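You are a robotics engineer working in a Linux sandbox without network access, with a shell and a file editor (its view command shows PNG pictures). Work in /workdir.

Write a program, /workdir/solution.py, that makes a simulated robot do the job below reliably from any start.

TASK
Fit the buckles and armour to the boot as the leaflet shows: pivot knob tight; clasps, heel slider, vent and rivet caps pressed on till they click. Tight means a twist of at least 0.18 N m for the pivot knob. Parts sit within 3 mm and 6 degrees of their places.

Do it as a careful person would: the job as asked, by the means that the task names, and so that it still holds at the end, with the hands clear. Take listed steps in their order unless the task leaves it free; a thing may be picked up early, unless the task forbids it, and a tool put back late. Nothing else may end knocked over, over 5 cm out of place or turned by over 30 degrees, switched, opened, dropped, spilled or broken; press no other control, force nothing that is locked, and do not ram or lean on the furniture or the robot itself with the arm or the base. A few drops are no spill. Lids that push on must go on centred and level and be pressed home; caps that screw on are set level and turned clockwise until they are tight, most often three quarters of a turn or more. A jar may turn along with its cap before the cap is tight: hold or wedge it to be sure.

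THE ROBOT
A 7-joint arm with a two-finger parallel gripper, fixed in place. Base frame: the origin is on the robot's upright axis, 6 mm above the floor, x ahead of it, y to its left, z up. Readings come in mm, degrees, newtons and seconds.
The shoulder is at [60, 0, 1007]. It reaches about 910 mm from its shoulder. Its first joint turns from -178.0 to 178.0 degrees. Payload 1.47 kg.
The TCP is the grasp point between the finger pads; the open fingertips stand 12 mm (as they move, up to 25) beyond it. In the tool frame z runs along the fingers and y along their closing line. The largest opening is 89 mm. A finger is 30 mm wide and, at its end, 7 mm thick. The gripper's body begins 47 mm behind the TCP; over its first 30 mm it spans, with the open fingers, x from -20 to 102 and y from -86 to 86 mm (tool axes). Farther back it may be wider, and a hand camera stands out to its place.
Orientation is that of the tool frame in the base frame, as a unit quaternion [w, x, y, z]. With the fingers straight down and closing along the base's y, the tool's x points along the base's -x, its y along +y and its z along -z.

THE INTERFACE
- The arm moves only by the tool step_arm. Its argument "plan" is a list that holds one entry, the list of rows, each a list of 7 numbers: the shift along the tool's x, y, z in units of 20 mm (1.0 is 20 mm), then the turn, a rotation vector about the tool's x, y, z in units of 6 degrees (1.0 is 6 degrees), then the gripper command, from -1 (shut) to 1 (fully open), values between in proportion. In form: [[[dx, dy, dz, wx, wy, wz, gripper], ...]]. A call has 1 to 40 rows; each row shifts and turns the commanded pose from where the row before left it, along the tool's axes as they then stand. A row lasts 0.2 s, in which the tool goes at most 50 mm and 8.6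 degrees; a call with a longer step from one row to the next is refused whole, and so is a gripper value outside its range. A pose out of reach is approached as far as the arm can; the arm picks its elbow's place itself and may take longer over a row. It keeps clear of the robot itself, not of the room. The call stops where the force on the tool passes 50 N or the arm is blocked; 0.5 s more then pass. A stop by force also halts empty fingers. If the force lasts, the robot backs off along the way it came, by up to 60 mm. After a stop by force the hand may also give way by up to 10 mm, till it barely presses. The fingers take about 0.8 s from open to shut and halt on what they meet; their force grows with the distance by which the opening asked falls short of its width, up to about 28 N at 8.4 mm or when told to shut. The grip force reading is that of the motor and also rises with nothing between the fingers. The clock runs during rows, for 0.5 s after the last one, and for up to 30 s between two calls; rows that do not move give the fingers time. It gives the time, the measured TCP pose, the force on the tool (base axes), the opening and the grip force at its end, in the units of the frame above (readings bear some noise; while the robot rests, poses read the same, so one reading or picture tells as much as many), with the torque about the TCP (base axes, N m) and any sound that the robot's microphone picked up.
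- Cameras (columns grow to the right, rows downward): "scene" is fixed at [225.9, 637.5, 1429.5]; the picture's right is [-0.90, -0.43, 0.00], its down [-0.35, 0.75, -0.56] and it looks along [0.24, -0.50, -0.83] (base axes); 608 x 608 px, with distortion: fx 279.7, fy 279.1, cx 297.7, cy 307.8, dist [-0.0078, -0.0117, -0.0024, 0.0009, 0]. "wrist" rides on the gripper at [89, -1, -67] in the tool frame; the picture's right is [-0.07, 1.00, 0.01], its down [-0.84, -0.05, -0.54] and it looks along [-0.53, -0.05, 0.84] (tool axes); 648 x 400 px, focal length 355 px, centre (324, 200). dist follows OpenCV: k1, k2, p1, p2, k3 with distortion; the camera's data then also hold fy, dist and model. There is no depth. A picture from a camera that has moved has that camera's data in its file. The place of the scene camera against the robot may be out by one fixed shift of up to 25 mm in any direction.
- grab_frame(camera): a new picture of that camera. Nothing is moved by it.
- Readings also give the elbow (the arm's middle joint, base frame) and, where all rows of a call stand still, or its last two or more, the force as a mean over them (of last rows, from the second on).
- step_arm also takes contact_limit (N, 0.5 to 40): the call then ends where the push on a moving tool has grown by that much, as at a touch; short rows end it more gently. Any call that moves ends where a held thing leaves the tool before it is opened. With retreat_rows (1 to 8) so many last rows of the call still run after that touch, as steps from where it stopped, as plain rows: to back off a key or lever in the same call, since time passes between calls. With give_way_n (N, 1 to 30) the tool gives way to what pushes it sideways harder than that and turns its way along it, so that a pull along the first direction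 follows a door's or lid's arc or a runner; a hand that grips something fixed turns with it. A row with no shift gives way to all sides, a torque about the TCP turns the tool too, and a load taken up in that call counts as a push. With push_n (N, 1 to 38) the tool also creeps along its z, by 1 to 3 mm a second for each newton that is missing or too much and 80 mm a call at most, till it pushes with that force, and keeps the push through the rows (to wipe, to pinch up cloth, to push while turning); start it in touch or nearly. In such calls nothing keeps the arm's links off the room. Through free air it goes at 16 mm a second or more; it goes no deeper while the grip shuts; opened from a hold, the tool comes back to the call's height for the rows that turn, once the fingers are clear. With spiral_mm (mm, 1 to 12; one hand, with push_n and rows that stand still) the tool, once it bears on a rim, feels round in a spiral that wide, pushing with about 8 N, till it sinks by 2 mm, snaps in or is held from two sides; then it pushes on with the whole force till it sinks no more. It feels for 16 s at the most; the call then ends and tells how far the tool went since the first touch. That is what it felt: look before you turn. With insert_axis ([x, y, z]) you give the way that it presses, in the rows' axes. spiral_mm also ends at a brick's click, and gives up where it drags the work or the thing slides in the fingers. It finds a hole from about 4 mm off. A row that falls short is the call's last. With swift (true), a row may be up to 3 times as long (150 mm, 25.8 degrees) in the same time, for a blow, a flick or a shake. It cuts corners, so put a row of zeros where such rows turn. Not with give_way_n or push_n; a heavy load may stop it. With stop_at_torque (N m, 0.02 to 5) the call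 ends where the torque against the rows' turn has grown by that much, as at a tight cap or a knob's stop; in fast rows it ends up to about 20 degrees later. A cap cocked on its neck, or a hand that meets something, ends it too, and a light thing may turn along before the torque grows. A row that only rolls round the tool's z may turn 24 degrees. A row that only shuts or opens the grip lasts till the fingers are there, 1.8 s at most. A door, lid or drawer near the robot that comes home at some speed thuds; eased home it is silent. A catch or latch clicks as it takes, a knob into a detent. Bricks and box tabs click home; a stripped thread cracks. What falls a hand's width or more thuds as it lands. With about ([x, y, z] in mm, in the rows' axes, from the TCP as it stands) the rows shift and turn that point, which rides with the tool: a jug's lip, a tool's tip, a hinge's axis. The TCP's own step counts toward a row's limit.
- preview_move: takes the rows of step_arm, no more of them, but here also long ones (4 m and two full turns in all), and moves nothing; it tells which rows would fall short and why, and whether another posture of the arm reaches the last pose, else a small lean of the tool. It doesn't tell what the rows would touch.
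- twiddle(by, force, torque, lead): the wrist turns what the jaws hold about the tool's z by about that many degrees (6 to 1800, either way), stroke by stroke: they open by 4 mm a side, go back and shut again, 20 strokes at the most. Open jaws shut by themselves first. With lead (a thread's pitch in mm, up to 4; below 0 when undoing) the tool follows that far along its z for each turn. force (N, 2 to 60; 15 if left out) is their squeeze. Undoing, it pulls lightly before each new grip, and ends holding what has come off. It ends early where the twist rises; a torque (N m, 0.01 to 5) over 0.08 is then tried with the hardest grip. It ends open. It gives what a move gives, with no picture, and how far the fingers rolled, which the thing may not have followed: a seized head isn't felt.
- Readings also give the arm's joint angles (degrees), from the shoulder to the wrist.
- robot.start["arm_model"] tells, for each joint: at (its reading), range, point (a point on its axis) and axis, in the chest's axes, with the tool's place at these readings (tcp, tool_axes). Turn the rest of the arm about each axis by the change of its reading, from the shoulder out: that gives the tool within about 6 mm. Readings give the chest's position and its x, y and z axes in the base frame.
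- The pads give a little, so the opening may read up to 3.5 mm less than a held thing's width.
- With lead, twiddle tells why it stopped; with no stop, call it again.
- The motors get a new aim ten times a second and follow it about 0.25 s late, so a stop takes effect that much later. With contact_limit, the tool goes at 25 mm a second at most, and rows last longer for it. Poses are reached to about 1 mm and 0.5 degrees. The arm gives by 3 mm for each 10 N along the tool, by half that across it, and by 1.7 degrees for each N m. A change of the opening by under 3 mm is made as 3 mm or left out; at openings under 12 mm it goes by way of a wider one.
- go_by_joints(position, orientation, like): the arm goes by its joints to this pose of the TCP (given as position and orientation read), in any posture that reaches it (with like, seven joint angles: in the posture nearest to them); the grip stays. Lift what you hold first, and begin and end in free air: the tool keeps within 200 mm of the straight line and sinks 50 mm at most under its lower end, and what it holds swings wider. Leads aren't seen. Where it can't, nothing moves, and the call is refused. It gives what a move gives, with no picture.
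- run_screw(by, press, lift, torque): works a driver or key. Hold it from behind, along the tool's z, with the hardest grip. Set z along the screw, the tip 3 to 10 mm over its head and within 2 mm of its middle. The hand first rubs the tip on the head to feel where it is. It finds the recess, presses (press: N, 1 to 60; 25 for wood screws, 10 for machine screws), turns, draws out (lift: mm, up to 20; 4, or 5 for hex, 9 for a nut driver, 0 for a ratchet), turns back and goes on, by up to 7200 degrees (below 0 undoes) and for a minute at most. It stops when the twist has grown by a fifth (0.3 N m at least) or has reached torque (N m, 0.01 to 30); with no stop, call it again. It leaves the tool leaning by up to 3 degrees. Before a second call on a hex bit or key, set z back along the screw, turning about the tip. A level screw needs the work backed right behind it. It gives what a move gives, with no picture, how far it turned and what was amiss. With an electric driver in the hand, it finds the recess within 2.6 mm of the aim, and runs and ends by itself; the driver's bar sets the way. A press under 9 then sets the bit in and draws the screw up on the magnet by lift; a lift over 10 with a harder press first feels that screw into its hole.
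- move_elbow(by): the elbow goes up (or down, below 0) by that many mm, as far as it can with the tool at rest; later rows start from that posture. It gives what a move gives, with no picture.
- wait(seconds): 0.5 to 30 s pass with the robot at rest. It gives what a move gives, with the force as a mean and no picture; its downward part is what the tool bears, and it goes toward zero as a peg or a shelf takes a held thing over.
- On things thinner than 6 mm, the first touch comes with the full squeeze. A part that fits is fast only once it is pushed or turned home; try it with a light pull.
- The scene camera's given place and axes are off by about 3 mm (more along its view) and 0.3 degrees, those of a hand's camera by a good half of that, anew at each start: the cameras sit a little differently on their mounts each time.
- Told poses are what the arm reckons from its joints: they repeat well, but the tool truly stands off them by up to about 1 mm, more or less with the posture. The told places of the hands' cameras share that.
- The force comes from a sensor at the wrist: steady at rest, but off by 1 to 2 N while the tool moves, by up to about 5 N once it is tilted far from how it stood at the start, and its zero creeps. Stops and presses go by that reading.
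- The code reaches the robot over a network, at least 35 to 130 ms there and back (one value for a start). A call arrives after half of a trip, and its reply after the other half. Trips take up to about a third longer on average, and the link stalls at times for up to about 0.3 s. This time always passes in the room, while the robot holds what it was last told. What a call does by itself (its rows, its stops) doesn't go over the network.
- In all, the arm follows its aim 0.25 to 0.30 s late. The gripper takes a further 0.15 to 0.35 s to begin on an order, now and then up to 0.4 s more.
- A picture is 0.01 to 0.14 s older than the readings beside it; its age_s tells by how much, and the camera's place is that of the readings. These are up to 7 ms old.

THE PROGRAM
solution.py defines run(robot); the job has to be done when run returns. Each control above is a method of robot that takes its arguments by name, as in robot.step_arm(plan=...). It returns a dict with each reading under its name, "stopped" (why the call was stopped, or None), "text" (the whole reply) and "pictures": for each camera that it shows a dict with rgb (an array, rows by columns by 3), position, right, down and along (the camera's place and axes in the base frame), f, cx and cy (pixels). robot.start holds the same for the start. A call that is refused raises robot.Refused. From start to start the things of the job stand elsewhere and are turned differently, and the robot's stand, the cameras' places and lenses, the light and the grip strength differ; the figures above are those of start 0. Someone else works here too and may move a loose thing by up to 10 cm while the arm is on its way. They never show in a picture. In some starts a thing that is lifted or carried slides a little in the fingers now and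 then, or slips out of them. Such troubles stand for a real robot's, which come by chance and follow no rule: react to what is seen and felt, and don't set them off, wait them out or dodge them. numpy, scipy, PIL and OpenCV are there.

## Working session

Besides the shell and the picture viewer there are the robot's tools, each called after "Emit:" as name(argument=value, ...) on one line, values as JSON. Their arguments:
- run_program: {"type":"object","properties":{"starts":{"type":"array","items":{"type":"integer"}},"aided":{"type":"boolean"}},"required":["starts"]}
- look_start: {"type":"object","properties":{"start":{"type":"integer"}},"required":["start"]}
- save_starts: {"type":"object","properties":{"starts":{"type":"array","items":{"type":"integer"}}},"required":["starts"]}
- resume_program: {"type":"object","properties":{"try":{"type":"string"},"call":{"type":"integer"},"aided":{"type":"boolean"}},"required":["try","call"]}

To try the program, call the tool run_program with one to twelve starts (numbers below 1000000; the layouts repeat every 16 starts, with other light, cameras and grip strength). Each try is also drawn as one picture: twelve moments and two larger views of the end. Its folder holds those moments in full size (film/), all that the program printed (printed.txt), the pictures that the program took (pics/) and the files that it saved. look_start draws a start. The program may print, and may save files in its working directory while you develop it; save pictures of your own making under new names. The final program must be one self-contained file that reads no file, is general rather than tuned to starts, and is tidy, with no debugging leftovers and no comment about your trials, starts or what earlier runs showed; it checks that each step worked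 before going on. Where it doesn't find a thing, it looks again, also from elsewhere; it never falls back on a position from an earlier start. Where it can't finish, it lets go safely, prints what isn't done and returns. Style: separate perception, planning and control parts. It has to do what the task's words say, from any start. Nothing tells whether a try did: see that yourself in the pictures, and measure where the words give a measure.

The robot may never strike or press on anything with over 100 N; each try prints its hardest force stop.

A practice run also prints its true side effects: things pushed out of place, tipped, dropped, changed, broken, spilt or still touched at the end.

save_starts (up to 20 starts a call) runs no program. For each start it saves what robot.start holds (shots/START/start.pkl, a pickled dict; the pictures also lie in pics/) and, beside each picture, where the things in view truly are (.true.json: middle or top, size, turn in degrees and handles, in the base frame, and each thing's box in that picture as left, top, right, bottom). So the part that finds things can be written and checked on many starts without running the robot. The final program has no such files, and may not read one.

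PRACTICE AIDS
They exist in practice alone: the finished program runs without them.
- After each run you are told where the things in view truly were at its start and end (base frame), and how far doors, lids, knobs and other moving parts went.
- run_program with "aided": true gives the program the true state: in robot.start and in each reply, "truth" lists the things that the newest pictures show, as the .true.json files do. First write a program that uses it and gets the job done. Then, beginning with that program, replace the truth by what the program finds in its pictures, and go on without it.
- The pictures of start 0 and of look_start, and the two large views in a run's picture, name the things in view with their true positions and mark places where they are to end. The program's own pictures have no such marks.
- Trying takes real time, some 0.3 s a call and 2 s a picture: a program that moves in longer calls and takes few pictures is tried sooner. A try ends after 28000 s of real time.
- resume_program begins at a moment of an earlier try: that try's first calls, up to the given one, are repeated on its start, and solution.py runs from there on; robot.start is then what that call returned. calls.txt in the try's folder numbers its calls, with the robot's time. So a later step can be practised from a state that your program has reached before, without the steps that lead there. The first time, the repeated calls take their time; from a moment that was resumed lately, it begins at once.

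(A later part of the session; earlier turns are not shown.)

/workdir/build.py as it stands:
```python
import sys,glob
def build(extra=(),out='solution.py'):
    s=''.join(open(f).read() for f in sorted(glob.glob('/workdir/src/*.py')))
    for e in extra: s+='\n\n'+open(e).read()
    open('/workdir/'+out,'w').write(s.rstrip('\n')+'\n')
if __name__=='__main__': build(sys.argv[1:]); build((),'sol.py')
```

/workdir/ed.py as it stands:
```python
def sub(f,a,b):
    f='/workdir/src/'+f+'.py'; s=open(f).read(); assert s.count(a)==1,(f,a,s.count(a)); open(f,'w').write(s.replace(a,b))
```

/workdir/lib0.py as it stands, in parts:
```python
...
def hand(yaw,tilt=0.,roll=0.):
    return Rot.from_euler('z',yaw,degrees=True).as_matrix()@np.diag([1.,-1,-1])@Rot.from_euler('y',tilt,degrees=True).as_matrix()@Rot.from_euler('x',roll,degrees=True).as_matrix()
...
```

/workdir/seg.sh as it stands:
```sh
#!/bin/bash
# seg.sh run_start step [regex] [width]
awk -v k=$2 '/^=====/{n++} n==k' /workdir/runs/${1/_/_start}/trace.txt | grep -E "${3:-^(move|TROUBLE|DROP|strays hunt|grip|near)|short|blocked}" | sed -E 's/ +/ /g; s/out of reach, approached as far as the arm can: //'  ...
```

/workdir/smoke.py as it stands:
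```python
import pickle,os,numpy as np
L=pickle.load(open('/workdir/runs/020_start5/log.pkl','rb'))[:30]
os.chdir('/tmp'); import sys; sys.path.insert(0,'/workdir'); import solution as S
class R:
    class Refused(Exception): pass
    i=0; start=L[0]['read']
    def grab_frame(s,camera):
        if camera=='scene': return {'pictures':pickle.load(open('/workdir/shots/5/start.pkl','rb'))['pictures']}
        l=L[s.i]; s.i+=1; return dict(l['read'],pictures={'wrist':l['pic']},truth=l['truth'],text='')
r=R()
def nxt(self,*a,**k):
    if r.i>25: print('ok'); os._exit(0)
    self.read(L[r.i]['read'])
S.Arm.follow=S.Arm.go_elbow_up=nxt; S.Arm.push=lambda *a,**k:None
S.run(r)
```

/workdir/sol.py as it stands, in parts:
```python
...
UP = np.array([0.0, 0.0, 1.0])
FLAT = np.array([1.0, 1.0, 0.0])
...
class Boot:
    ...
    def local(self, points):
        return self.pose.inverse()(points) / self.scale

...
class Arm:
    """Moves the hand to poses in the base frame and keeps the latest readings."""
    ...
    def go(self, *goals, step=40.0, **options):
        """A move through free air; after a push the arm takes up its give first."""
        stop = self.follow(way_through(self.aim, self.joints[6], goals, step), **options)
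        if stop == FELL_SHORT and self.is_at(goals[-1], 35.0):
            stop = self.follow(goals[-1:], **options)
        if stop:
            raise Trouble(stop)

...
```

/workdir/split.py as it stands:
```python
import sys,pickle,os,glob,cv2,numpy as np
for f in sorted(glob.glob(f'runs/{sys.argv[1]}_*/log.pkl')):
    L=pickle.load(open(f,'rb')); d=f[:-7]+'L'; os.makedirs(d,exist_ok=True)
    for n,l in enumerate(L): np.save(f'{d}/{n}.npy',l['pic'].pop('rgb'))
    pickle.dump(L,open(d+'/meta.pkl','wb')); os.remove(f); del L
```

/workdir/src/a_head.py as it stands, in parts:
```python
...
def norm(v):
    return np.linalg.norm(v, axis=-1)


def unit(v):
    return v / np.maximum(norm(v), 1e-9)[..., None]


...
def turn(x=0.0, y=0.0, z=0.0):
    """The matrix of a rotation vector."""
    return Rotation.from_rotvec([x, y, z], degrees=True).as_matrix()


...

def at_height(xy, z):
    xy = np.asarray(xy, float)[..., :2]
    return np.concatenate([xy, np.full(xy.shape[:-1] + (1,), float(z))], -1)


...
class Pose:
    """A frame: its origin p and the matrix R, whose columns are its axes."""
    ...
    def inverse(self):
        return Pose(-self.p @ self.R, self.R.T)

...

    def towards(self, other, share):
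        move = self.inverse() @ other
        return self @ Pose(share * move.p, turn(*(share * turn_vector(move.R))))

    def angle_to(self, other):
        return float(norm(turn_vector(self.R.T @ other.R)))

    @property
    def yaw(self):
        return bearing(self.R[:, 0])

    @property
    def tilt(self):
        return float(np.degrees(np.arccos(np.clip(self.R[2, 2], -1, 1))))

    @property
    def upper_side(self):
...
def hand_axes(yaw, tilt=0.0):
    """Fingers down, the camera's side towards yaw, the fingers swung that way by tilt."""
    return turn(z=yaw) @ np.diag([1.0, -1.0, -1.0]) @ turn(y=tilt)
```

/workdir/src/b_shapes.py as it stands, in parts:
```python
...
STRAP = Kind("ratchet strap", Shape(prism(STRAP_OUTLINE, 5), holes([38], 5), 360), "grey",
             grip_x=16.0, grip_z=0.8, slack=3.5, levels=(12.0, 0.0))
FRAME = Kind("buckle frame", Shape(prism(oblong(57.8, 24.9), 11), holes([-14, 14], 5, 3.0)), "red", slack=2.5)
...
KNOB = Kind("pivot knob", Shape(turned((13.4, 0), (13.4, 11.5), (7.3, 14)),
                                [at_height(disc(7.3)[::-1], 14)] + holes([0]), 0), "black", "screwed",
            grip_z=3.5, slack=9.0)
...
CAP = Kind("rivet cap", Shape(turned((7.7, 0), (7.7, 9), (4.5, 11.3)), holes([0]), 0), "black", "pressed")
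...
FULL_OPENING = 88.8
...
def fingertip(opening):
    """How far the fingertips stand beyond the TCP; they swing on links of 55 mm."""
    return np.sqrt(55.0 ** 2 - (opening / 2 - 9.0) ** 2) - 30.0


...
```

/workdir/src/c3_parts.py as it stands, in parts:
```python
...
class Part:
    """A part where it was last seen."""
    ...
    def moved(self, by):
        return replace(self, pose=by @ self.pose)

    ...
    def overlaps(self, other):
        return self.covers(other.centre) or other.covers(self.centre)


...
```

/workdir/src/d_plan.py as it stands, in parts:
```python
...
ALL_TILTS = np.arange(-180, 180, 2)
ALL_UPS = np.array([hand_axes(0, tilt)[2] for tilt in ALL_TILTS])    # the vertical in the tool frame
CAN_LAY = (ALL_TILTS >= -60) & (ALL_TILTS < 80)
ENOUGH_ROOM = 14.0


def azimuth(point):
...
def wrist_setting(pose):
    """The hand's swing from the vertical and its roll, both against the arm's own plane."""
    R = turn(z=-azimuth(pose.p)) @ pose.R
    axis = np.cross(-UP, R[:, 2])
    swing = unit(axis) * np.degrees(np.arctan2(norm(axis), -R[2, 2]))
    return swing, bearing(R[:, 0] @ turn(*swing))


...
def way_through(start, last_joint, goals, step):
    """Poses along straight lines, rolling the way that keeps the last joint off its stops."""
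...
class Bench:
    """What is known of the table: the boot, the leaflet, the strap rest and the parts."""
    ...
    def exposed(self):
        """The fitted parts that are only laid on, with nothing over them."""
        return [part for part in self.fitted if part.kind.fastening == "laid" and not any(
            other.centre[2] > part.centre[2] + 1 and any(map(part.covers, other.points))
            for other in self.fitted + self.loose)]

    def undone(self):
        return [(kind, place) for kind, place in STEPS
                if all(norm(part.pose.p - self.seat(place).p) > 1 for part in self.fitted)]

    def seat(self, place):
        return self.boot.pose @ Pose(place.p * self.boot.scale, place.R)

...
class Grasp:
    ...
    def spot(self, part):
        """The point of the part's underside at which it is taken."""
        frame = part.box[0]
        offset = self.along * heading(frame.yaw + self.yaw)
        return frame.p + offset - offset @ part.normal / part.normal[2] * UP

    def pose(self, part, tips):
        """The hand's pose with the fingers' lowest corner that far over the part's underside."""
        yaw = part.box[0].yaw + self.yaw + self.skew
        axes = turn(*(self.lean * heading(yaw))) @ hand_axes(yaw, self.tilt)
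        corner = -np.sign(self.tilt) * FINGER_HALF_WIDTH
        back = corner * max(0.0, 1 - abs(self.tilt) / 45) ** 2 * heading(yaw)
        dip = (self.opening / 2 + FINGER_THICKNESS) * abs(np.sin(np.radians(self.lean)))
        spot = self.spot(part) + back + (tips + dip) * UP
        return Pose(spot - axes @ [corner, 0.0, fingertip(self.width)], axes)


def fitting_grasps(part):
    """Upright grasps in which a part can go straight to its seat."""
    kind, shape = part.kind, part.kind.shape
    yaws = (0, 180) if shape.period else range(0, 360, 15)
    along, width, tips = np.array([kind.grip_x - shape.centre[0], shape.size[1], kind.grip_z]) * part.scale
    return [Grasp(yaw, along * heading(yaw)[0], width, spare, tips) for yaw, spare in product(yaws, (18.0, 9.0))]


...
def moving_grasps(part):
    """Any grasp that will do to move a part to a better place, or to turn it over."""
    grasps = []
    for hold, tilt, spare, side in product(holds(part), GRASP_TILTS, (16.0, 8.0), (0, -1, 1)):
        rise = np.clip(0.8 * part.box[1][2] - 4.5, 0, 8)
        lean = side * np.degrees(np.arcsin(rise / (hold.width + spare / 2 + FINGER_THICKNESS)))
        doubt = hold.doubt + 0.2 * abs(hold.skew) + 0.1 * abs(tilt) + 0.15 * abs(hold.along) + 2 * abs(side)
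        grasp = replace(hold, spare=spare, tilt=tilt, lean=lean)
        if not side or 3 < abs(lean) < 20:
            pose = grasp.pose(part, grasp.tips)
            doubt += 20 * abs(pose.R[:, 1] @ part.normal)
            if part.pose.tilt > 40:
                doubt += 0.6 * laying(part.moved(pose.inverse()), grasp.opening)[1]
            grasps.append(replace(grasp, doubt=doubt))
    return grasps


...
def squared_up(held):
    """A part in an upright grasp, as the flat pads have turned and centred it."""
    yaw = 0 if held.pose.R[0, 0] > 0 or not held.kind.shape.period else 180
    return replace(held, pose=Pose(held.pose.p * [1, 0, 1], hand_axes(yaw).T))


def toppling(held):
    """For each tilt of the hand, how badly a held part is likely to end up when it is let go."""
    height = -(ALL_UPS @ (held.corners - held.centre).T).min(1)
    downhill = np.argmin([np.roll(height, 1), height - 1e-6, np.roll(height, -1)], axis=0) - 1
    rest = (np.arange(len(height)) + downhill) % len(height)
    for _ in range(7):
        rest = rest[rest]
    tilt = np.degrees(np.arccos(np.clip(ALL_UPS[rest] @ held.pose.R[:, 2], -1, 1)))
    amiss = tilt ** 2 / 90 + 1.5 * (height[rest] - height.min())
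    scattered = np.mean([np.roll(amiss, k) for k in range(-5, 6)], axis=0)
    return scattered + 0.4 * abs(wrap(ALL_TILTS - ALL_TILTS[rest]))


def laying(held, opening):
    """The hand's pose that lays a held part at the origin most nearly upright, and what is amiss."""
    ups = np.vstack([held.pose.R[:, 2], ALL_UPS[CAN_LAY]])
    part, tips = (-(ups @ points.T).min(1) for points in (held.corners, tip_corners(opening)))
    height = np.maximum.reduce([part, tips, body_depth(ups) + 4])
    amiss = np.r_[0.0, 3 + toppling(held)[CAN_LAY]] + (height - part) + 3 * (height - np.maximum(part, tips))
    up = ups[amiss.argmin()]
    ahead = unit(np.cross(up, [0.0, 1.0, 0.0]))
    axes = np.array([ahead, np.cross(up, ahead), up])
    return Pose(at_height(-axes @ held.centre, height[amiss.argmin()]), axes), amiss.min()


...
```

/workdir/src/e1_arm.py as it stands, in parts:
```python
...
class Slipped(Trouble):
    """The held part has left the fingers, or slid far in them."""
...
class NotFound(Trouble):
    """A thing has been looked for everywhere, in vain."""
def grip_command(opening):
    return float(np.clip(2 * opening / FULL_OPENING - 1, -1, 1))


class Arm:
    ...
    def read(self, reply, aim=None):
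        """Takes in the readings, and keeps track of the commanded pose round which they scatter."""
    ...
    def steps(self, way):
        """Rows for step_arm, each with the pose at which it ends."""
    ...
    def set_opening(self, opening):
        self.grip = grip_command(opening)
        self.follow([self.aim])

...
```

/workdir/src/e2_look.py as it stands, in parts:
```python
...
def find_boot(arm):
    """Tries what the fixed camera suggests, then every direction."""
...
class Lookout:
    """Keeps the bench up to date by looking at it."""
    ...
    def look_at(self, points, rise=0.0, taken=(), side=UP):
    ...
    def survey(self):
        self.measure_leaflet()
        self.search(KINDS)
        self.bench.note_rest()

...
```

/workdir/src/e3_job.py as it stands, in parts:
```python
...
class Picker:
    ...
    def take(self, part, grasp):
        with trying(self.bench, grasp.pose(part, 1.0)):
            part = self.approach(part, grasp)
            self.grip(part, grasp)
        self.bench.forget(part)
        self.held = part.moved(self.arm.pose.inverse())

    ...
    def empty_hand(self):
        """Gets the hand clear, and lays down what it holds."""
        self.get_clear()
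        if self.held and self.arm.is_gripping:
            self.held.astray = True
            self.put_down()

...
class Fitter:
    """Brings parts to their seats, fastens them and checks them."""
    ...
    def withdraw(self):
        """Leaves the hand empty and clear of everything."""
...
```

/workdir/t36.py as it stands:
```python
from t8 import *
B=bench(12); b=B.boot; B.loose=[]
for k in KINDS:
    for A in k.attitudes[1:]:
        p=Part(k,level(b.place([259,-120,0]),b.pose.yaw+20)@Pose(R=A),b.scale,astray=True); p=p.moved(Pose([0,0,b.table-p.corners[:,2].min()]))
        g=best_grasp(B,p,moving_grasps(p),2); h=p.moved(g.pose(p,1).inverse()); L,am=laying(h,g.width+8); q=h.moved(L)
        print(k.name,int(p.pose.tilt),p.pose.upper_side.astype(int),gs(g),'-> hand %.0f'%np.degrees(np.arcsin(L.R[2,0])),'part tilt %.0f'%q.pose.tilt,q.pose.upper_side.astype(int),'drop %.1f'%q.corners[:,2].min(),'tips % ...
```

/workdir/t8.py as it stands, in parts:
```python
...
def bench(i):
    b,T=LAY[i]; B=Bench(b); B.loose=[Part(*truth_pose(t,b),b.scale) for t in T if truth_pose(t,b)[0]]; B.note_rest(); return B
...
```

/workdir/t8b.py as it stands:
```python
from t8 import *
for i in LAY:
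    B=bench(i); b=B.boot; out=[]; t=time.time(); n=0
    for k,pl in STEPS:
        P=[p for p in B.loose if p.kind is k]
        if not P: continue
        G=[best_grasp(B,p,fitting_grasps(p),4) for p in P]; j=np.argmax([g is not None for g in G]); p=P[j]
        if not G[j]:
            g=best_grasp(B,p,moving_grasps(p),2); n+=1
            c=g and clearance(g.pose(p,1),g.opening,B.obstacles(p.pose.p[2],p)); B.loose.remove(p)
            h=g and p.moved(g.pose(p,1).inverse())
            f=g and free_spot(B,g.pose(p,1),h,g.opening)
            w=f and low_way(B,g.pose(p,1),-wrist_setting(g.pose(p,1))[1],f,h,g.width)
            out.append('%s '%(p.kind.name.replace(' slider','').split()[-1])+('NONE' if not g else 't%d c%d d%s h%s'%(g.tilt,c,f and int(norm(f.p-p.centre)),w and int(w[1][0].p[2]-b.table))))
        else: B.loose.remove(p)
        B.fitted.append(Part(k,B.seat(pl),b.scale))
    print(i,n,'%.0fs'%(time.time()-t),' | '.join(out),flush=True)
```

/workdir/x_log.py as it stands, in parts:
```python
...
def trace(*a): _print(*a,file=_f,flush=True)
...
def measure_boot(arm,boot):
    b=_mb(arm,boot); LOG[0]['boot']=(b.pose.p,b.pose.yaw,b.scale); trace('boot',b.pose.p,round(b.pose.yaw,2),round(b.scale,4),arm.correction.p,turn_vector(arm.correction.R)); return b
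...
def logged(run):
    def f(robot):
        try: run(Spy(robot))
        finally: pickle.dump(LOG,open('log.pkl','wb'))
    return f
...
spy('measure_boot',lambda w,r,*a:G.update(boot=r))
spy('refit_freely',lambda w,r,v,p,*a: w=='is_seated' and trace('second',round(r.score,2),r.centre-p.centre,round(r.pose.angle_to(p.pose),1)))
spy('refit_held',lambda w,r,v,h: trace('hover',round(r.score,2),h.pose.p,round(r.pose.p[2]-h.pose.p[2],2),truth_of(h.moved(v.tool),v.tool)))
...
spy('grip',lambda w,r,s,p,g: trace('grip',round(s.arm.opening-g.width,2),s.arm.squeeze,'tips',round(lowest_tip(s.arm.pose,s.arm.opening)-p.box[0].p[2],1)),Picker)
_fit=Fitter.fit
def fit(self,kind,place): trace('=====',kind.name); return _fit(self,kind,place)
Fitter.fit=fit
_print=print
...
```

```bash
cd /workdir && cat > p10.py <<'E'
from ed import sub
sub('c2_boot','''    @property
    def pins(self):''','''    def depth_in(self, outline, point):
        """How far a point lies inside an outline of the drawing, seen from above."""
        return cv2.pointPolygonTest(np.float32(outline), tuple(self.local(point)[:2]), True)

    @property
    def pins(self):''')
s=open('x_log.py').read()
s=s.replace('''_fit=Fitter.fit
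def fit(self,kind,place): trace('=====',kind.name); return _fit(self,kind,place)
Fitter.fit=fit''','''_fit=Fitter.fit_next
def fit_next(self): trace('=====',self.bench.undone()[0][0].name); return _fit(self)
Fitter.fit_next=fit_next''').replace("w=='is_seated' and trace('second',","w=='sees_seated' and trace('second',p.kind.name,")
open('x_log.py','w').write(s)
E
python3 p10.py; python3 build.py && python3 t36.py && python3 t8b.py | cut -c1-260
```

```text
ratchet strap 179 [ 0  0 -1] y0-15 t-30 l0 a29 -> hand 74 part tilt 76 [1 0 0] drop 0.0 tips 49.9
ratchet strap 89 [0 1 0] y0+15 t0 l18 a0 -> hand -4 part tilt 71 [0 1 0] drop 0.0 tips 7.1
ratchet strap 89 [ 0 -1  0] y0+15 t0 l-18 a0 -> hand 4 part tilt 71 [ 0 -1  0] drop -0.0 tips 7.2
buckle frame 179 [ 0  0 -1] y0-30 t-30 l0 a17 -> hand 68 part tilt 82 [1 0 0] drop -0.0 tips 22.7
buckle frame 89 [0 1 0] y90+0 t58 l0 a-3 -> hand -32 part tilt 0 [0 0 1] drop 5.3 tips 0.0
buckle frame 89 [-1  0  0] y270+0 t0 l0 a3 -> hand 62 part tilt 28 [0 0 1] drop 4.6 tips 0.0
buckle clasp 179 [ 0  0 -1] y90+0 t58 l0 a-5 -> hand -30 part tilt 92 [0 1 0] drop 0.0 tips 0.0
buckle clasp 89 [0 1 0] y90+0 t58 l0 a-4 -> hand -32 part tilt 0 [0 0 1] drop 1.5 tips 0.0
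buckle clasp 89 [-1  0  0] y270+0 t0 l0 a4 -> hand 62 part tilt 28 [0 0 1] drop 1.3 tips 0.0
ankle pad 89 [-1  0  0] y90+0 t0 l0 a2 -> hand 60 part tilt 30 [0 0 1] drop 6.3 tips 0.0
ankle guard 179 [ 0  0 -1] y0+0 t-30 l0 a15 -> hand 66 part tilt 84 [1 0 0] drop 0.0 tips 34.0
ankle guard 89 [0 1 0] y0-30 t0 l12 a15 -> hand 26 part tilt 67 [0 1 0] drop -0.0 tips 3.7
ankle guard 89 [ 0 -1  0] y0+30 t0 l-12 a15 -> hand 26 part tilt 67 [ 0 -1  0] drop 0.0 tips 3.7
pivot knob 179 [ 0  0 -1] y90+0 t52 l0 a-4 -> hand -38 part tilt 90 [0 1 0] drop 0.3 tips 0.1
pivot knob 89 [-1  0  0] y90+0 t0 l0 a4 -> hand 62 part tilt 28 [0 0 1] drop 2.4 tips 0.1
air vent 179 [ 0  0 -1] y90+0 t-30 l0 a8 -> hand 60 part tilt 90 [ 0 -1  0] drop 2.5 tips 0.0
air vent 89 [0 1 0] y90+0 t58 l0 a-4 -> hand -32 part tilt 0 [0 0 1] drop 4.4 tips 0.0
air vent 89 [-1  0  0] y270+0 t0 l0 a4 -> hand 62 part tilt 28 [0 0 1] drop 3.2 tips 0.0
heel slider 179 [ 0  0 -1] y90+0 t-30 l-6 a9 -> hand 60 part tilt 90 [ 0 -1  0] drop 0.0 tips 1.0
heel slider 89 [0 1 0] y90+0 t58 l0 a-4 -> hand -32 part tilt 0 [0 0 1] drop 3.3 tips 0.0
heel slider 89 [-1  0  0] y270+0 t0 l0 a4 -> hand 60 part tilt 30 [0 0 1] drop 2.2 tips 0.0
toe slider 89 [0 1 0] y90+0 t58 l0 a-3 -> hand -32 part tilt 0 [0 0 1] drop 4.6 tips 0.0
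rivet cap 179 [ 0  0 -1] y105+0 t58 l0 a-2 -> hand -20 part tilt 102 [0 1 0] drop 0.4 tips 0.0
rivet cap 89 [-1  0  0] y90+0 t0 l0 a3 -> hand 62 part tilt 28 [0 0 1] drop 4.5 tips 0.0
1 6 8s clasp t-22 c14 d48 h69 | clasp t12 c30 d90 h70 | pad t-22 c14 d162 h69 | knob t-22 c13 d87 h71 | vent t45 c13 d209 h60 | heel t30 c16 d56 h68
2 4 8s clasp t45 c17 d88 h133 | clasp t-22 c28 d54 h71 | clasp t52 c15 d137 h73 | heel t12 c30 d85 h72
3 6 8s frame t0 c18 d61 h67 | clasp t-12 c14 d53 h70 | clasp t52 c15 d111 h78 | pad t-12 c17 d50 h70 | vent t38 c30 d138 h65 | heel t-12 c11 d84 h70
4 7 18s frame t52 c13 d122 h55 | clasp t52 c11 d303 hNone | pad t-12 c14 d50 h70 | knob t30 c15 d266 hNone | vent t22 c30 d112 h70 | toe t0 c30 d43 h64 | cap t0 c30 d66 h70
5 8 10s frame t12 c30 d80 h72 | frame t-12 c16 d63 h72 | clasp t52 c18 d106 h86 | clasp t45 c17 d83 h61 | clasp t45 c13 d101 h86 | guard t-30 c17 d93 h62 | heel t30 c15 d51 h68 | cap t38 c24 d189 h65
6 5 13s frame t0 c15 d61 h67 | clasp t-30 c21 d81 h82 | clasp t58 c7 d118 h82 | vent t45 c14 d180 h60 | heel t-30 c14 d58 h67
7 6 13s frame t-12 c15 d55 hNone | clasp t45 c15 d84 h61 | clasp t45 c14 d84 h58 | knob t12 c30 d49 h72 | toe t0 c8 d91 h63 | cap t52 c12 d90 h55
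8 4 16s clasp t-30 c11 d116 h128 | clasp t58 c13 d257 h63 | pad t-22 c15 d72 h69 | heel t-30 c15 d70 h67
9 7 6s frame t0 c20 d42 h67 | clasp t-22 c14 d89 hNone | pad t-22 c16 d60 h69 | vent t52 c13 d143 h55 | heel t22 c13 d194 h105 | cap t12 c30 d77 h72 | cap t12 c30 d92 h72
10 7 9s frame t12 c30 d156 h72 | clasp t22 c30 d142 h69 | clasp t52 c24 d82 h81 | pad t-30 c17 d179 h67 | vent t45 c18 d70 h61 | heel t52 c5 d209 h54 | toe t30 c19 d51 h68
11 5 13s frame t-12 c21 d62 h67 | clasp t-30 c20 d109 h69 | clasp t-30 c12 d56 h94 | vent t52 c3 d113 h55 | heel t-30 c6 d125 h67
12 4 7s frame t45 c15 d148 h63 | frame t0 c13 d213 h66 | clasp t45 c13 d218 h61 | cap t12 c30 d67 h72
13 6 13s frame t22 c30 d108 h68 | frame t12 c30 d57 h72 | frame t0 c13 d107 h67 | clasp t-30 c2 d94 h69 | clasp t-22 c16 d70 h71 | vent t12 c17 d83 h71
14 6 8s clasp t45 c13 d114 h61 | clasp t38 c19 d55 h65 | pad t-12 c14 d141 h70 | guard t38 c15 d248 h63 | vent t38 c21 d165 h65 | heel t22 c24 d100 h71
15 5 7s clasp t-12 c13 d78 h72 | clasp t-22 c22 d62 h69 | clasp t38 c17 d67 h65 | heel t52 c15 d129 h73 | cap t12 c30 d92 h72
```

```bash
cd /workdir && cat runs/02[2-9]_start*/trace.txt | grep -E "^(move fetch|grip|TROUBLE)" | awk '/^move/{m=$0; next} m!=""{ if (m !~ /\+0 t-?[0-9]+ l-?0 / && m !~ /None/) print m, "=>", $0; m=""}' | sed -E 's/move fetch //; s/\[-?[0-9]+, -?[0-9]+, -?[0-9]+\]//; s/TROUBLE [a-z ]+: //' | awk '{k=$1 $(NF-9); if (c[k]++<2) print}' | cut -c1-130 | head -40
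```

```text
[frame 0.94 t0  T d0.9 t0] y0-15 t52 l0 a0 w31 c16 3s => grip -6.24 28.0 tips 0.3
[clasp 0.71 t0  T d2.0 t0] y270+15 t52 l0 a-5 w52 c11 4s => grip -1.1 28.0 tips 1.8
[clasp 0.69 t0  T d1.6 t0] y0+15 t45 l0 a-14 w22 c14 4s => grip -5.47 28.3 tips 1.0
[frame 0.93 t0  T d1.7 t0] y0-15 t52 l0 a0 w31 c16 3s => grip -6.19 27.9 tips 3.2
[clasp 0.68 t0  T d1.7 t0] y270+15 t52 l0 a-5 w52 c12 4s => grip -1.17 27.5 tips 1.9
[clasp 0.68 t0  T d1.7 t0] y0-15 t52 l0 a-14 w22 c11 10s => grip -5.84 27.6 tips 0.3
[clasp 0.51 t173  A T d5.1 t90] y180-15 t58 l0 a-14 w21 c20 0s => stopped in row 7: the force on the tool changed by as much as wa
[clasp 0.50 t173  A T d4.2 t90] y180-15 t58 l0 a0 w21 c22 0s => grip -6.63 28.0 tips 4.4
[lider 0.74 t0  T d0.9 t0] y270-15 t-30 l0 a0 w51 c18 1s => grip -2.6 27.5 tips 1.9
[clasp 0.66 t0  T d1.5 t0] y0-30 t58 l0 a-15 w30 c7 9s => grip -9.78 27.5 tips 2.2
[ vent 0.69 t0  T d0.5 t0] y0+15 t52 l0 a-11 w32 c22 1s => grip -4.83 27.7 tips 1.4
[clasp 0.69 t0  T d1.1 t0] y180+0 t-30 l15 a0 w18 c11 8s => it is no longer where it was
[clasp 0.67 t0  T d1.9 t0] y180+15 t45 l0 a-16 w24 c13 5s => grip -5.87 27.6 tips 1.4
[strap 0.77 t173  A T d2.5 t173] y180+15 t-30 l0 a27 w23 c10 1s => the fingers missed it
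[strap 0.61 t177  A T d1.7 t180] y180+15 t-30 l0 a0 w23 c5 1s => grip -5.21 27.3 tips 2.0
[strap 0.72 t176  A T d1.9 t180] y0+15 t-30 l0 a0 w23 c14 0s => grip -5.21 27.8 tips 3.0
[clasp 0.32 t108  A] y0-30 t-30 l0 a4 w29 c6 2s => grip -2.84 28.0 tips 1.4
[ vent 0.52 t175  A T d1.6 t180] y270-15 t58 l0 a-7 w41 c15 1s => grip -3.87 27.0 tips 2.6
[frame 0.62 t28  A T d0.6 t29] y0+15 t-12 l0 a-17 w31 c11 0s => the fingers missed it
[guard 0.53 t90  A T d0.7 t90] y0+30 t0 l0 a15 w22 c23 0s => grip -13.03 27.2 tips 4.7
[guard 0.49 t90  A T d1.3 t90] y180+30 t-22 l0 a-15 w22 c30 0s => grip -13.03 28.3 tips 5.9
[ knob 0.71 t2  A T d0.3 t2] y75+0 t-22 l9 a4 w27 c2 6s => grip 0.56 27.4 tips 1.3
[lider 0.76 t0  T d0.6 t0] y270-15 t58 l0 a-9 w53 c11 12s => grip -7.24 27.8 tips 1.1
[strap 0.76 t8  A T d1.8 t8] y180-15 t-12 l0 a27 w22 c13 1s => the fingers missed it
[lider 0.53 t87  A T d0.6 t90] y270+15 t-30 l0 a3 w68 c15 0s => grip -0.18 27.5 tips 1.4
[clasp 0.78 t178  A T d1.5 t180] y0-15 t58 l0 a-15 w23 c30 0s => grip -5.88 28.2 tips 1.9
[ vent 0.44 t89  A T d4.0 t90] y270-15 t-30 l0 a-4 w41 c14 1s => grip -1.74 27.8 tips 4.6
```

```bash
cd /workdir && cat > p11.py <<'E'
from ed import sub
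sub('d_plan','''ALL_UPS = np.array([hand_axes(0, tilt)[2] for tilt in ALL_TILTS])    # the vertical in the tool frame
CAN_LAY = (ALL_TILTS >= -60) & (ALL_TILTS < 80)
''','''CAN_LAY = (ALL_TILTS >= -60) & (ALL_TILTS < 80)
# The vertical in the tool frame, as the hand goes through all tilts sideways and forwards.
TILTED_UPS = np.array([[-turn(*(tilt * axis))[2] for tilt in ALL_TILTS] for axis in np.eye(3)[:2]])
''')
sub('d_plan','''def toppling(held):
    """For each tilt of the hand, how badly a held part is likely to end up when it is let go."""
    height = -(ALL_UPS @''','''def toppling(held, ups):
    """For each tilt of the hand, how badly a held part is likely to end up when it is let go."""
    height = -(ups @''')
sub('d_plan','ALL_UPS[rest] @','ups[rest] @')
sub('d_plan','''    ups = np.vstack([held.pose.R[:, 2], ALL_UPS[CAN_LAY]])
''','''    ups = np.vstack([held.pose.R[:, 2], *TILTED_UPS[:, CAN_LAY]])
    amiss = np.hstack([0.0] + [3 + toppling(held, circle)[CAN_LAY] for circle in TILTED_UPS])
''')
sub('d_plan','''    amiss = np.r_[0.0, 3 + toppling(held)[CAN_LAY]] + (height - part) + 3''','''    amiss += height - part + 3''')
sub('d_plan','''        return Pose(spot - axes @ [corner, 0.0, fingertip(self.width)], axes)
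''','''        return Pose(spot - axes @ [corner, 0.0, fingertip(self.width)], axes)

    def holding(self, part, hand):
        """The part in the tool frame, as the flat pads have turned it."""
        held, pivot = part.moved(hand.inverse()), hand.inverse()(self.spot(part))
        across = held.pose.R[1]
        face = np.eye(3)[abs(across).argmax()]
        normal = held.pose.R @ unit(across * (face if part.kind.shape.period or face[2] else FLAT))
        return held.moved(Pose(pivot, turn(*swing_between(normal, [0.0, 1.0, 0.0]))) @ Pose(-pivot))
''')
sub('d_plan','''laying(part.moved(pose.inverse()), grasp.opening)''','''laying(grasp.holding(part, pose), grasp.opening)''')
sub('e3_job','''part.moved(self.arm.pose.inverse())''','''grasp.holding(part, self.arm.pose)''')
sub('d_plan','''    axis = np.cross(-UP, R[:, 2])
    swing = unit(axis) * np.degrees(np.arctan2(norm(axis), -R[2, 2]))
''','''    swing = swing_between(-UP, R[:, 2])
''')
sub('a_head','''def at_height(xy, z):''','''def swing_between(a, b):
    """The shortest rotation vector from one direction to another."""
    axis = np.cross(a, b)
    return unit(axis) * np.degrees(np.arctan2(norm(axis), np.dot(a, b)))


def at_height(xy, z):''')
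sub('d_plan','''"""A part in an upright grasp, as the flat pads have turned and centred it."""''','''"""A part in an upright grasp, level and centred between the pads."""''')
for f in ('t36.py','t8b.py'):
    s=open(f).read().replace("p.moved(g.pose(p,1).inverse())","g.holding(p,g.pose(p,1))"); open(f,'w').write(s)
E
python3 p11.py; python3 build.py && python3 t36.py | cut -c1-120
```

```text
ratchet strap 179 [ 0  0 -1] y0-15 t-30 l0 a29 -> hand 74 part tilt 76 [1 0 0] drop 0.0 tips 51.3
ratchet strap 89 [0 1 0] y0+0 t22 l0 a0 -> hand -0 part tilt 46 [0 0 1] drop -0.0 tips 6.0
ratchet strap 89 [ 0 -1  0] y0+0 t22 l0 a0 -> hand -0 part tilt 46 [0 0 1] drop -0.0 tips 6.0
buckle frame 179 [ 0  0 -1] y0-15 t-30 l0 a17 -> hand 68 part tilt 82 [1 0 0] drop 0.0 tips 22.6
buckle frame 89 [0 1 0] y90+0 t58 l0 a-3 -> hand -32 part tilt 0 [0 0 1] drop 5.3 tips 0.0
buckle frame 89 [-1  0  0] y270+0 t0 l0 a3 -> hand 62 part tilt 28 [0 0 1] drop 4.6 tips 0.0
buckle clasp 179 [ 0  0 -1] y90+0 t58 l0 a-5 -> hand -30 part tilt 92 [0 1 0] drop 0.0 tips 0.0
buckle clasp 89 [0 1 0] y90+0 t58 l0 a-4 -> hand -32 part tilt 0 [0 0 1] drop 1.5 tips 0.0
buckle clasp 89 [-1  0  0] y270+0 t0 l0 a4 -> hand 62 part tilt 28 [0 0 1] drop 1.3 tips 0.0
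ankle pad 89 [-1  0  0] y90+0 t0 l0 a2 -> hand 60 part tilt 30 [0 0 1] drop 6.3 tips 0.0
ankle guard 179 [ 0  0 -1] y0+0 t-30 l0 a15 -> hand 66 part tilt 84 [1 0 0] drop 0.0 tips 34.0
ankle guard 89 [0 1 0] y0+0 t-30 l0 a15 -> hand -0 part tilt 46 [0 0 1] drop -0.0 tips 3.3
ankle guard 89 [ 0 -1  0] y0+0 t-30 l0 a15 -> hand -0 part tilt 46 [0 0 1] drop 0.0 tips 3.3
pivot knob 179 [ 0  0 -1] y90+0 t52 l0 a-4 -> hand -38 part tilt 90 [0 1 0] drop 0.3 tips 0.1
pivot knob 89 [-1  0  0] y90+0 t0 l0 a4 -> hand 62 part tilt 28 [0 0 1] drop 2.4 tips 0.1
air vent 179 [ 0  0 -1] y90+0 t-30 l0 a8 -> hand 60 part tilt 90 [ 0 -1  0] drop 2.5 tips 0.0
air vent 89 [0 1 0] y90+0 t58 l0 a-4 -> hand -32 part tilt 0 [0 0 1] drop 4.4 tips 0.0
air vent 89 [-1  0  0] y270+0 t0 l0 a4 -> hand 62 part tilt 28 [0 0 1] drop 3.2 tips 0.0
heel slider 179 [ 0  0 -1] y90+0 t58 l0 a0 -> hand -36 part tilt 86 [0 1 0] drop 0.3 tips 0.0
heel slider 89 [0 1 0] y90+0 t58 l0 a-4 -> hand -32 part tilt 0 [0 0 1] drop 3.3 tips 0.0
heel slider 89 [-1  0  0] y270+0 t0 l0 a4 -> hand 60 part tilt 30 [0 0 1] drop 2.2 tips 0.0
toe slider 89 [0 1 0] y90+0 t58 l0 a-3 -> hand -32 part tilt 0 [0 0 1] drop 4.6 tips 0.0
rivet cap 179 [ 0  0 -1] y105+0 t58 l0 a-2 -> hand -20 part tilt 102 [0 1 0] drop 0.4 tips 0.0
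rivet cap 89 [-1  0  0] y90+0 t0 l0 a3 -> hand 62 part tilt 28 [0 0 1] drop 4.5 tips 0.0
```

```bash
cd /workdir && cat > xd.py <<'E'
def run(robot):
    arm = Arm(robot)
    fitter = Fitter(arm, Bench(measure_boot(arm, find_boot(arm)))); bench=fitter.bench; picker=fitter.picker
    fitter.lookout.survey()
    rng=np.random.default_rng(int(abs(bench.boot.pose.p[0])*100)); G['drop']=False; fakes=[]
    line_up=Fitter.line_up; exposed=Bench.exposed; look_at=Lookout.look_at
    Bench.exposed=lambda s:[p for p in exposed(s) if not any(p is f or p.overlaps(f) or any(map(f.covers,p.points)) for f in fakes)]
    def limited(s,*a,**k):
        if G['n']>G['limit']: raise NotFound('LIMIT')
        return look_at(s,*a,**k)
    Lookout.look_at=limited
    def dropping(self,seat):
        if not G['drop']: return line_up(self,seat)
        G['drop']=False
        hover=(seat@picker.held.pose.inverse()).at_height(bench.travel_height+8)
        way=way_through(arm.aim,arm.joints[6],[hover],40)
        rows,aims=map(list,zip(*arm.steps(way)))
        k=int(rng.integers(0,max(1,min(40,len(rows))-2))); rows=rows[:k+4][:40]
        for r in rows[k:]: r[6]=grip_command(arm.opening+8)
        arm.grip=rows[-1][6]
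        with suppress(Slipped): arm.read(robot.step_arm(plan=[rows]))
        trace('DROP',picker.held.kind.name,bench.boot.local(aims[k].p).round())
        raise Slipped('DROP')
    Fitter.line_up=dropping
    while bench.undone():
        kind,place=bench.undone()[0]; G['limit']=G['n']+230
        G['drop']=rng.random()<(0.5 if kind in (STRAP,FRAME,CAP,KNOB) else 0.9)
        try: fitter.fit_next()
        except Trouble as why:
            print('FAILED',why); kind,place=bench.undone()[0]
            with suppress(Trouble): picker.empty_hand()
            picker.held=None; arm.set_opening(FULL_OPENING)
            for p in bench.loose:
                if p.astray: bench.misses+=[p.centre]*6
            fakes.append(Part(kind,bench.seat(place),bench.boot.scale)); bench.fitted.append(fakes[-1])
    fitter.withdraw()
def print(*a):
    trace('TROUBLE',*a)
    if 'DROP' not in str(a): _print(' '.join(map(str,a))[:60])
run=logged(run)
E
python3 build.py && python3 -u smoke.py && python3 build.py x_log.py xd.py
```

```text
ratchet strap: it has shifted in the fingers
ok
```

Emit:
run_program(starts=[2,12,7,1], aided=true)

```text
start 2: the program ran to its end; ended at 5643 s after 2646 calls; force stops 0; side effects: none; picture: runs/031_start2/film.png
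truly, at the start (base frame, mm): ratchet strap middle [166.0, 543.0, 749.0], turned -59.0 degrees; buckle frame middle [678.0, 135.0, 740.0], turned -81.0 degrees; ratchet strap middle [190.0, 503.0, 749.0], turned -59.0 degrees; buckle frame middle [237.0, 613.0, 740.0], turned -30.0 degrees; ratchet strap middle [214.0, 463.0, 749.0], turned -59.0 degrees; buckle frame middle [280.0, 568.0, 740.0], turned -68.0 degrees; ankle pad middle [560.0, 60.0, 739.0], turned -37.0 degrees; ankle guard middle [665.0, 4.0, 739.0], turned 20.0 degrees; toe slider middle [745.0, -62.0, 740.0], turned -35.0 degrees; buckle clasp middle [385.0, 342.0, 742.0], turned -45.0 degrees; buckle clasp middle [313.0, 380.0, 742.0], turned -67.0 degrees; buckle clasp middle [442.0, 311.0, 742.0], turned -61.0 degrees; pivot knob middle [558.0, -62.0, 741.0], turned -36.0 degrees; heel slider middle [372.0, 666.0, 741.0], turned -40.0 degrees; air vent middle [621.0, 87.0, 741.0], turned -1.0 degrees; rivet cap middle [611.0, -111.0, 740.0], turned -13.0 degrees
truly, at the end (base frame, mm): 
ratchet strap: the hand can't get at it
ratchet strap: the hand can't get at it
ratchet strap: the hand can't get at it
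ratchet strap: the hand can't get at it
FAILED LIMIT
buckle frame: it does not go over its pins
FAILED LIMIT
pivot knob: the arm fell short
pivot knob: it slipped out of the fingers
pivot knob: it slipped out of the fingers
pivot knob: it slipped out of the fingers
pivot knob: it slipped out of the fingers
pivot knob: it slipped out of the fingers
pivot knob: it slipped out of the fingers
FAILED LIMIT
heel slider: the hand can't get at it
heel slider: the hand can't get at it
heel slider: the hand can't get at it
heel slider: the hand can't get at it
heel slider: the hand can't get at it
heel slider: the hand can't get at it
FAILED LIMIT
FAILED LIMIT

start 12: the program ran to its end; ended at 3502 s after 1486 calls; force stops 0; side effects: none; picture: runs/031_start12/film.png
truly, at the start (base frame, mm): ratchet strap middle [53.0, 563.0, 751.0], turned -14.0 degrees; buckle frame middle [727.0, 110.0, 742.0], turned 110.0 degrees; ratchet strap middle [103.0, 550.0, 751.0], turned -14.0 degrees; buckle frame middle [298.0, 417.0, 742.0], turned -170.0 degrees; ratchet strap middle [153.0, 538.0, 751.0], turned -14.0 degrees; buckle frame middle [196.0, 641.0, 742.0], turned -34.0 degrees; ankle pad middle [533.0, 115.0, 741.0], turned -33.0 degrees; ankle guard middle [627.0, 221.0, 741.0], turned -51.0 degrees; toe slider middle [79.0, 703.0, 742.0], turned 123.0 degrees; buckle clasp middle [120.0, 662.0, 745.0], turned 111.0 degrees; buckle clasp middle [196.0, 370.0, 745.0], turned -42.0 degrees; buckle clasp middle [655.0, 331.0, 745.0], turned -4.0 degrees; pivot knob middle [556.0, 62.0, 744.0], turned -55.0 degrees; heel slider middle [300.0, 336.0, 744.0], turned -39.0 degrees; air vent middle [621.0, 45.0, 743.0], turned 124.0 degrees;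 strap rest middle [103.0, 551.0, 742.0], turned -14.0 degrees
truly, at the end (base frame, mm): ratchet strap middle [348.0, 482.0, 865.0], turned -39.0 degrees; buckle frame middle [381.0, 523.0, 873.0], turned 142.0 degrees; ratchet strap middle [264.0, 540.0, 745.0], turned -39.0 degrees; buckle frame middle [339.0, 557.0, 873.0], turned 142.0 degrees; ratchet strap middle [306.0, 516.0, 865.0], turned -38.0 degrees; buckle frame middle [424.0, 489.0, 873.0], turned 142.0 degrees; ankle pad middle [496.0, 395.0, 867.0], turned -29.0 degrees; ankle guard middle [484.0, 404.0, 875.0], turned -38.0 degrees; toe slider middle [459.0, 238.0, 868.0], turned -39.0 degrees; buckle clasp middle [339.0, 557.0, 881.0], turned 142.0 degrees; buckle clasp middle [381.0, 523.0, 881.0], turned 142.0 degrees; buckle clasp middle [424.0, 489.0, 881.0], turned -38.0 degrees; pivot knob middle [515.0, 226.0, 744.0], turned 29.0 degrees; heel slider middle [568.0, 377.0, 870.0], turned -39.0 degrees; air vent middle [503.0, 305.0, 869.0], turned -38.0 degrees; rivet cap middle [446.0, 222.0, 880.0], turned -13.0 degrees
ratchet strap: it slipped out of the fingers
FAILED no ratchet strap was found
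FAILED no pivot knob was found
toe slider: stopped in row 16: the arm was blocked (arm near

start 7: the program ran to its end; ended at 7280 s after 2866 calls; force stops 0; side effects: none; picture: runs/031_start7/film.png
truly, at the start (base frame, mm): ratchet strap middle [45.0, 618.0, 764.0], turned -49.0 degrees; buckle frame middle [303.0, 360.0, 754.0], turned 158.0 degrees; ratchet strap middle [76.0, 582.0, 764.0], turned -49.0 degrees; buckle frame middle [-9.0, 701.0, 754.0], turned 119.0 degrees; ratchet strap middle [108.0, 546.0, 764.0], turned -49.0 degrees; buckle frame middle [680.0, 70.0, 754.0], turned 115.0 degrees; ankle pad middle [482.0, 98.0, 753.0], turned -49.0 degrees; ankle guard middle [571.0, 171.0, 753.0], turned -72.0 degrees; toe slider middle [230.0, 672.0, 754.0], turned 111.0 degrees; buckle clasp middle [214.0, 503.0, 757.0], turned -70.0 degrees; buckle clasp middle [159.0, 700.0, 757.0], turned -56.0 degrees; buckle clasp middle [370.0, 346.0, 757.0], turned -8.0 degrees; pivot knob middle [751.0, 193.0, 756.0], turned -36.0 degrees; heel slider middle [647.0, 220.0, 756.0], turned -22.0 degrees; air vent middle [570.0, 41.0, 755.0], turned -58.0 degrees; rivet cap middle [615.0, 303.0, 754.0], turned -66.0 degrees
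truly, at the end (base frame, mm): ratchet strap middle [339.0, 489.0, 878.0], turned -43.0 degrees; buckle frame middle [375.0, 527.0, 887.0], turned -44.0 degrees; ratchet strap middle [298.0, 527.0, 878.0], turned -43.0 degrees; buckle frame middle [335.0, 566.0, 887.0], turned 136.0 degrees; ratchet strap middle [220.0, 405.0, 751.0], turned 8.0 degrees; buckle frame middle [415.0, 490.0, 887.0], turned 136.0 degrees; ankle pad middle [479.0, 387.0, 880.0], turned 137.0 degrees; ankle guard middle [525.0, 297.0, 877.0], turned -61.0 degrees; toe slider middle [428.0, 233.0, 881.0], turned 136.0 degrees; buckle clasp middle [218.0, 501.0, 757.0], turned -58.0 degrees; buckle clasp middle [185.0, 408.0, 757.0], turned -3.0 degrees; buckle clasp middle [247.0, 348.0, 757.0], turned -79.0 degrees; pivot knob middle [479.0, 388.0, 901.0], turned -55.0 degrees; heel slider middle [550.0, 363.0, 883.0], turned 136.0 degrees; air vent middle [581.0, 176.0, 755.0], turned 119.0 degrees; rivet cap middle [413.0, 218.0, 893.0], turned -54.0 degrees
ratchet strap: it does not go over its pins
ratchet strap: it does not go over its pins
ratchet strap: stopped in row 2: the force on the tool chang
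ratchet strap: it does not go over its pins
FAILED LIMIT
FAILED LIMIT
ratchet strap: it is no longer where it was
ratchet strap: it is no longer where it was
ratchet strap: it is no longer where it was
FAILED LIMIT
buckle clasp: it has shifted in the fingers
buckle clasp: the fingers met something
buckle clasp: it has shifted in the fingers
buckle clasp: stopped in row 6: the force on the tool change
buckle clasp: the fingers met something
FAILED LIMIT
buckle clasp: the fingers met something
FAILED LIMIT
FAILED LIMIT
ankle pad: it slipped out of the fingers
ankle pad: it slipped out of the fingers
ankle pad: it slipped out of the fingers
ankle pad: it slipped out of the fingers
FAILED LIMIT
FAILED no ankle guard was found
air vent: it does not go over its pins
air vent: it does not go over its pins
air vent: it does not go over its pins
air vent: it does not go over its pins
FAILED LIMIT
toe slider: stopped in row 5: the force on the tool changed 
toe slider: stopped in row 5: the force on the tool changed 
toe slider: stopped in row 4: the force on the tool changed 
toe slider: stopped in row 5: the force on the tool changed

start 1: the program ran to its end; ended at 5265 s after 2091 calls; force stops 5, the hardest at 61 N; side effects: none; picture: runs/031_start1/film.png
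truly, at the start (base frame, mm): ratchet strap middle [75.0, 532.0, 762.0], turned -36.0 degrees; buckle frame middle [160.0, 627.0, 753.0], turned -18.0 degrees; ratchet strap middle [113.0, 504.0, 762.0], turned -36.0 degrees; buckle frame middle [228.0, 671.0, 753.0], turned -69.0 degrees; ratchet strap middle [150.0, 477.0, 762.0], turned -36.0 degrees; buckle frame middle [757.0, -59.0, 753.0], turned -42.0 degrees; ankle pad middle [472.0, 24.0, 751.0], turned -56.0 degrees; ankle guard middle [646.0, 56.0, 752.0], turned -76.0 degrees; toe slider middle [248.0, 484.0, 753.0], turned -34.0 degrees; buckle clasp middle [169.0, 399.0, 755.0], turned -38.0 degrees; buckle clasp middle [286.0, 372.0, 755.0], turned -20.0 degrees; buckle clasp middle [809.0, 119.0, 755.0], turned -179.0 degrees; pivot knob middle [676.0, 196.0, 754.0], turned -31.0 degrees; heel slider middle [582.0, 92.0, 754.0], turned 173.0 degrees; air vent middle [434.0, 242.0, 753.0], turned 174.0 degrees; rivet cap middle [544.0, -44.0, 753.0], turned -75.0 degrees
truly, at the end (base frame, mm): ratchet strap middle [420.0, 383.0, 867.0], turned -49.0 degrees; buckle frame middle [491.0, 376.0, 874.0], turned -49.0 degrees; buckle frame middle [458.0, 414.0, 874.0], turned 131.0 degrees; ratchet strap middle [388.0, 421.0, 867.0], turned -50.0 degrees; buckle frame middle [425.0, 453.0, 874.0], turned -50.0 degrees; ankle pad middle [540.0, 278.0, 868.0], turned -61.0 degrees; ankle guard middle [531.0, 289.0, 876.0], turned -50.0 degrees; toe slider middle [479.0, 141.0, 870.0], turned -49.0 degrees; buckle clasp middle [458.0, 415.0, 882.0], turned -49.0 degrees; buckle clasp middle [491.0, 376.0, 882.0], turned -49.0 degrees; buckle clasp middle [425.0, 453.0, 882.0], turned 131.0 degrees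; pivot knob middle [540.0, 278.0, 887.0], turned 118.0 degrees; heel slider middle [603.0, 249.0, 871.0], turned -49.0 degrees; air vent middle [531.0, 195.0, 870.0], turned 131.0 degrees; rivet cap middle [464.0, 129.0, 880.0], turned -82.0 degrees; rivet cap middle [493.0, 154.0, 880.0], turned -28.0 degrees
ratchet strap: stopped in row 8: the force on the tool passe
ratchet strap: stopped in row 8: the force on the tool passe
ratchet strap: stopped in row 8: the force on the tool passe
ratchet strap: stopped in row 8: the force on the tool passe
FAILED LIMIT
ratchet strap: the hand can't get at it
ratchet strap: the hand can't get at it
ratchet strap: stopped in row 3: the force on the tool passe
ratchet strap: stopped in row 2: the force on the tool chang
ratchet strap: stopped in row 2: the force on the tool chang
ratchet strap: stopped in row 2: the force on the tool chang
ratchet strap: stopped in row 2: the force on the tool chang
ratchet strap: stopped in row 2: the force on the tool chang
ratchet strap: stopped in row 2: the force on the tool chang
ratchet strap: stopped in row 2: the force on the tool chang
ratchet strap: stopped in row 2: the force on the tool chang
ratchet strap: stopped in row 2: the force on the tool chang
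ratchet strap: stopped in row 2: the force on the tool chang
ratchet strap: stopped in row 2: the force on the tool chang
ratchet strap: stopped in row 2: the force on the tool chang
ratchet strap: stopped in row 2: the force on the tool chang
ratchet strap: stopped in row 2: the force on the tool chang
ratchet strap: stopped in row 2: the force on the tool chang
ratchet strap: stopped in row 2: the force on the tool chang
ratchet strap: stopped in row 2: the force on the tool chang
ratchet strap: stopped in row 2: the force on the tool chang
ratchet strap: stopped in row 2: the force on the tool chang
ratchet strap: stopped in row 2: the force on the tool chang
ratchet strap: stopped in row 2: the force on the tool chang
FAILED the ratchet strap would not go on
ratchet strap: the hand can't get at it
ratchet strap: the hand can't get at it
ratchet strap: the hand can't get at it
ratchet strap: the hand can't get at it
FAILED LIMIT
ankle pad: it slipped out of the fingers
ankle pad: it slipped out of the fingers
ankle pad: the fingers met something
ankle pad: it slipped out of the fingers
ankle pad: it slipped out of the fingers
heel slider: it slipped out of the fingers
```

```bash
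cd /workdir; cat > ds.py <<'E'
import sys,re
for r in sys.argv[1:]:
    T=open('runs/%s/trace.txt'%r.replace('_','_start')).read().split('\n===== ')[1:]; out=[]
    for i,t in enumerate(T,1):
        n=re.findall(r'^#(\d+)',t,re.M); tr=re.findall(r'^TROUBLE (.*)',t,re.M)
        out.append('%d:%s%s %d%s%s'%(i,t.split('\n')[0].replace(' slider','').split()[-1],'*'*('\nDROP' in t),int(n[-1])-int(n[0]),'/%d'%len([x for x in tr if 'DROP' not in x]) if [x for x in tr if 'DROP' not in x] else '',' FAIL' if 'FAILED' in t else ''))
    print(r,' | '.join(out))
E
python3 ds.py 031_2 031_12 031_7 031_1; python3 split.py 031 >/dev/null; ./seg.sh 031_2 1 "" 150 | head -14;  ./seg.sh 031_2 2 "" 150 | head -14
```

```text
031_2 1:strap* 118 | 2:strap 20 | 3:strap 233/5 FAIL | 4:frame* 118 | 5:frame 20 | 6:frame* 189/1 | 7:frame* 222 | 8:frame* 81 | 9:clasp* 116 | 10:clasp* 99 | 11:clasp 246/1 FAIL | 12:pad* 85 | 13:guard* 81 | 14:knob 234/8 FAIL | 15:vent* 51 | 16:heel* 233/7 FAIL | 17:toe* 49 | 18:cap* 151 | 19:cap 234/1 FAIL
031_12 1:strap* 144/1 | 2:strap* 97 | 3:strap 211/1 FAIL | 4:frame 44 | 5:frame 22 | 6:frame 43 | 7:clasp* 67 | 8:clasp 22 | 9:clasp* 98 | 10:pad* 70 | 11:guard 20 | 12:knob* 227/1 FAIL | 13:vent* 67 | 14:heel* 75 | 15:toe* 78/1 | 16:cap 47 | 17:cap* 90
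031_7 1:strap 23 | 2:strap 22 | 3:strap* 245/5 FAIL | 4:strap* 233/1 FAIL | 5:strap* 249/4 FAIL | 6:frame 22 | 7:frame* 93 | 8:frame 23 | 9:clasp* 234/6 FAIL | 10:clasp 233/2 FAIL | 11:clasp 234/1 FAIL | 12:pad* 94 | 13:guard* 232/5 FAIL | 14:guard 209/1 FAIL | 15:knob 49 | 16:vent* 256/5 FAIL | 17:heel* 108 | 18:toe* 181/4 | 19:cap 38 | 20:cap 22
031_1 1:strap 22 | 2:strap* 233/5 FAIL | 3:strap 127 | 4:strap 144/25 FAIL | 5:strap 232/5 FAIL | 6:frame* 80 | 7:frame 24 | 8:frame* 50 | 9:clasp* 95 | 10:clasp* 69 | 11:clasp* 112 | 12:pad 40 | 13:guard* 187/3 | 14:guard* 117 | 15:guard* 147/2 | 16:guard 39 | 17:knob 49 | 18:vent 45 | 19:heel 69/1 | 20:toe 22 | 21:cap* 78 | 22:cap 39
near 0.91 [ 0.57 -0.18 0. ] [strap 0.91 t0 [-471, -140, 15] T d1.1 t0]
grip 0.17 27.9 tips 0.4
DROP ratchet strap [-289. -41. 211.]
TROUBLE ratchet strap: DROP
strays hunt [-218. -9. 63.] 29s
strays hunt [-170. 60. 60.] 33s
strays hunt [-170. -130. 60.] 31s
strays hunt [-430. 20. 60.] 30s
strays hunt [-430. -150. 60.] 29s
strays hunt [20. 90. 60.] 32s
strays hunt [ 40. -70. 60.] 29s
strays hunt [-560. -40. 60.] 24s
strays hunt [230. -0. 60.] 21s
strays hunt [210. 130. 60.] 27s
near 0.91 [ 0.57 -0.13 0. ] [strap 0.91 t0 [-422, -148, 15] T d0.9 t0]
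grip -0.23 28.0 tips 0.4
```

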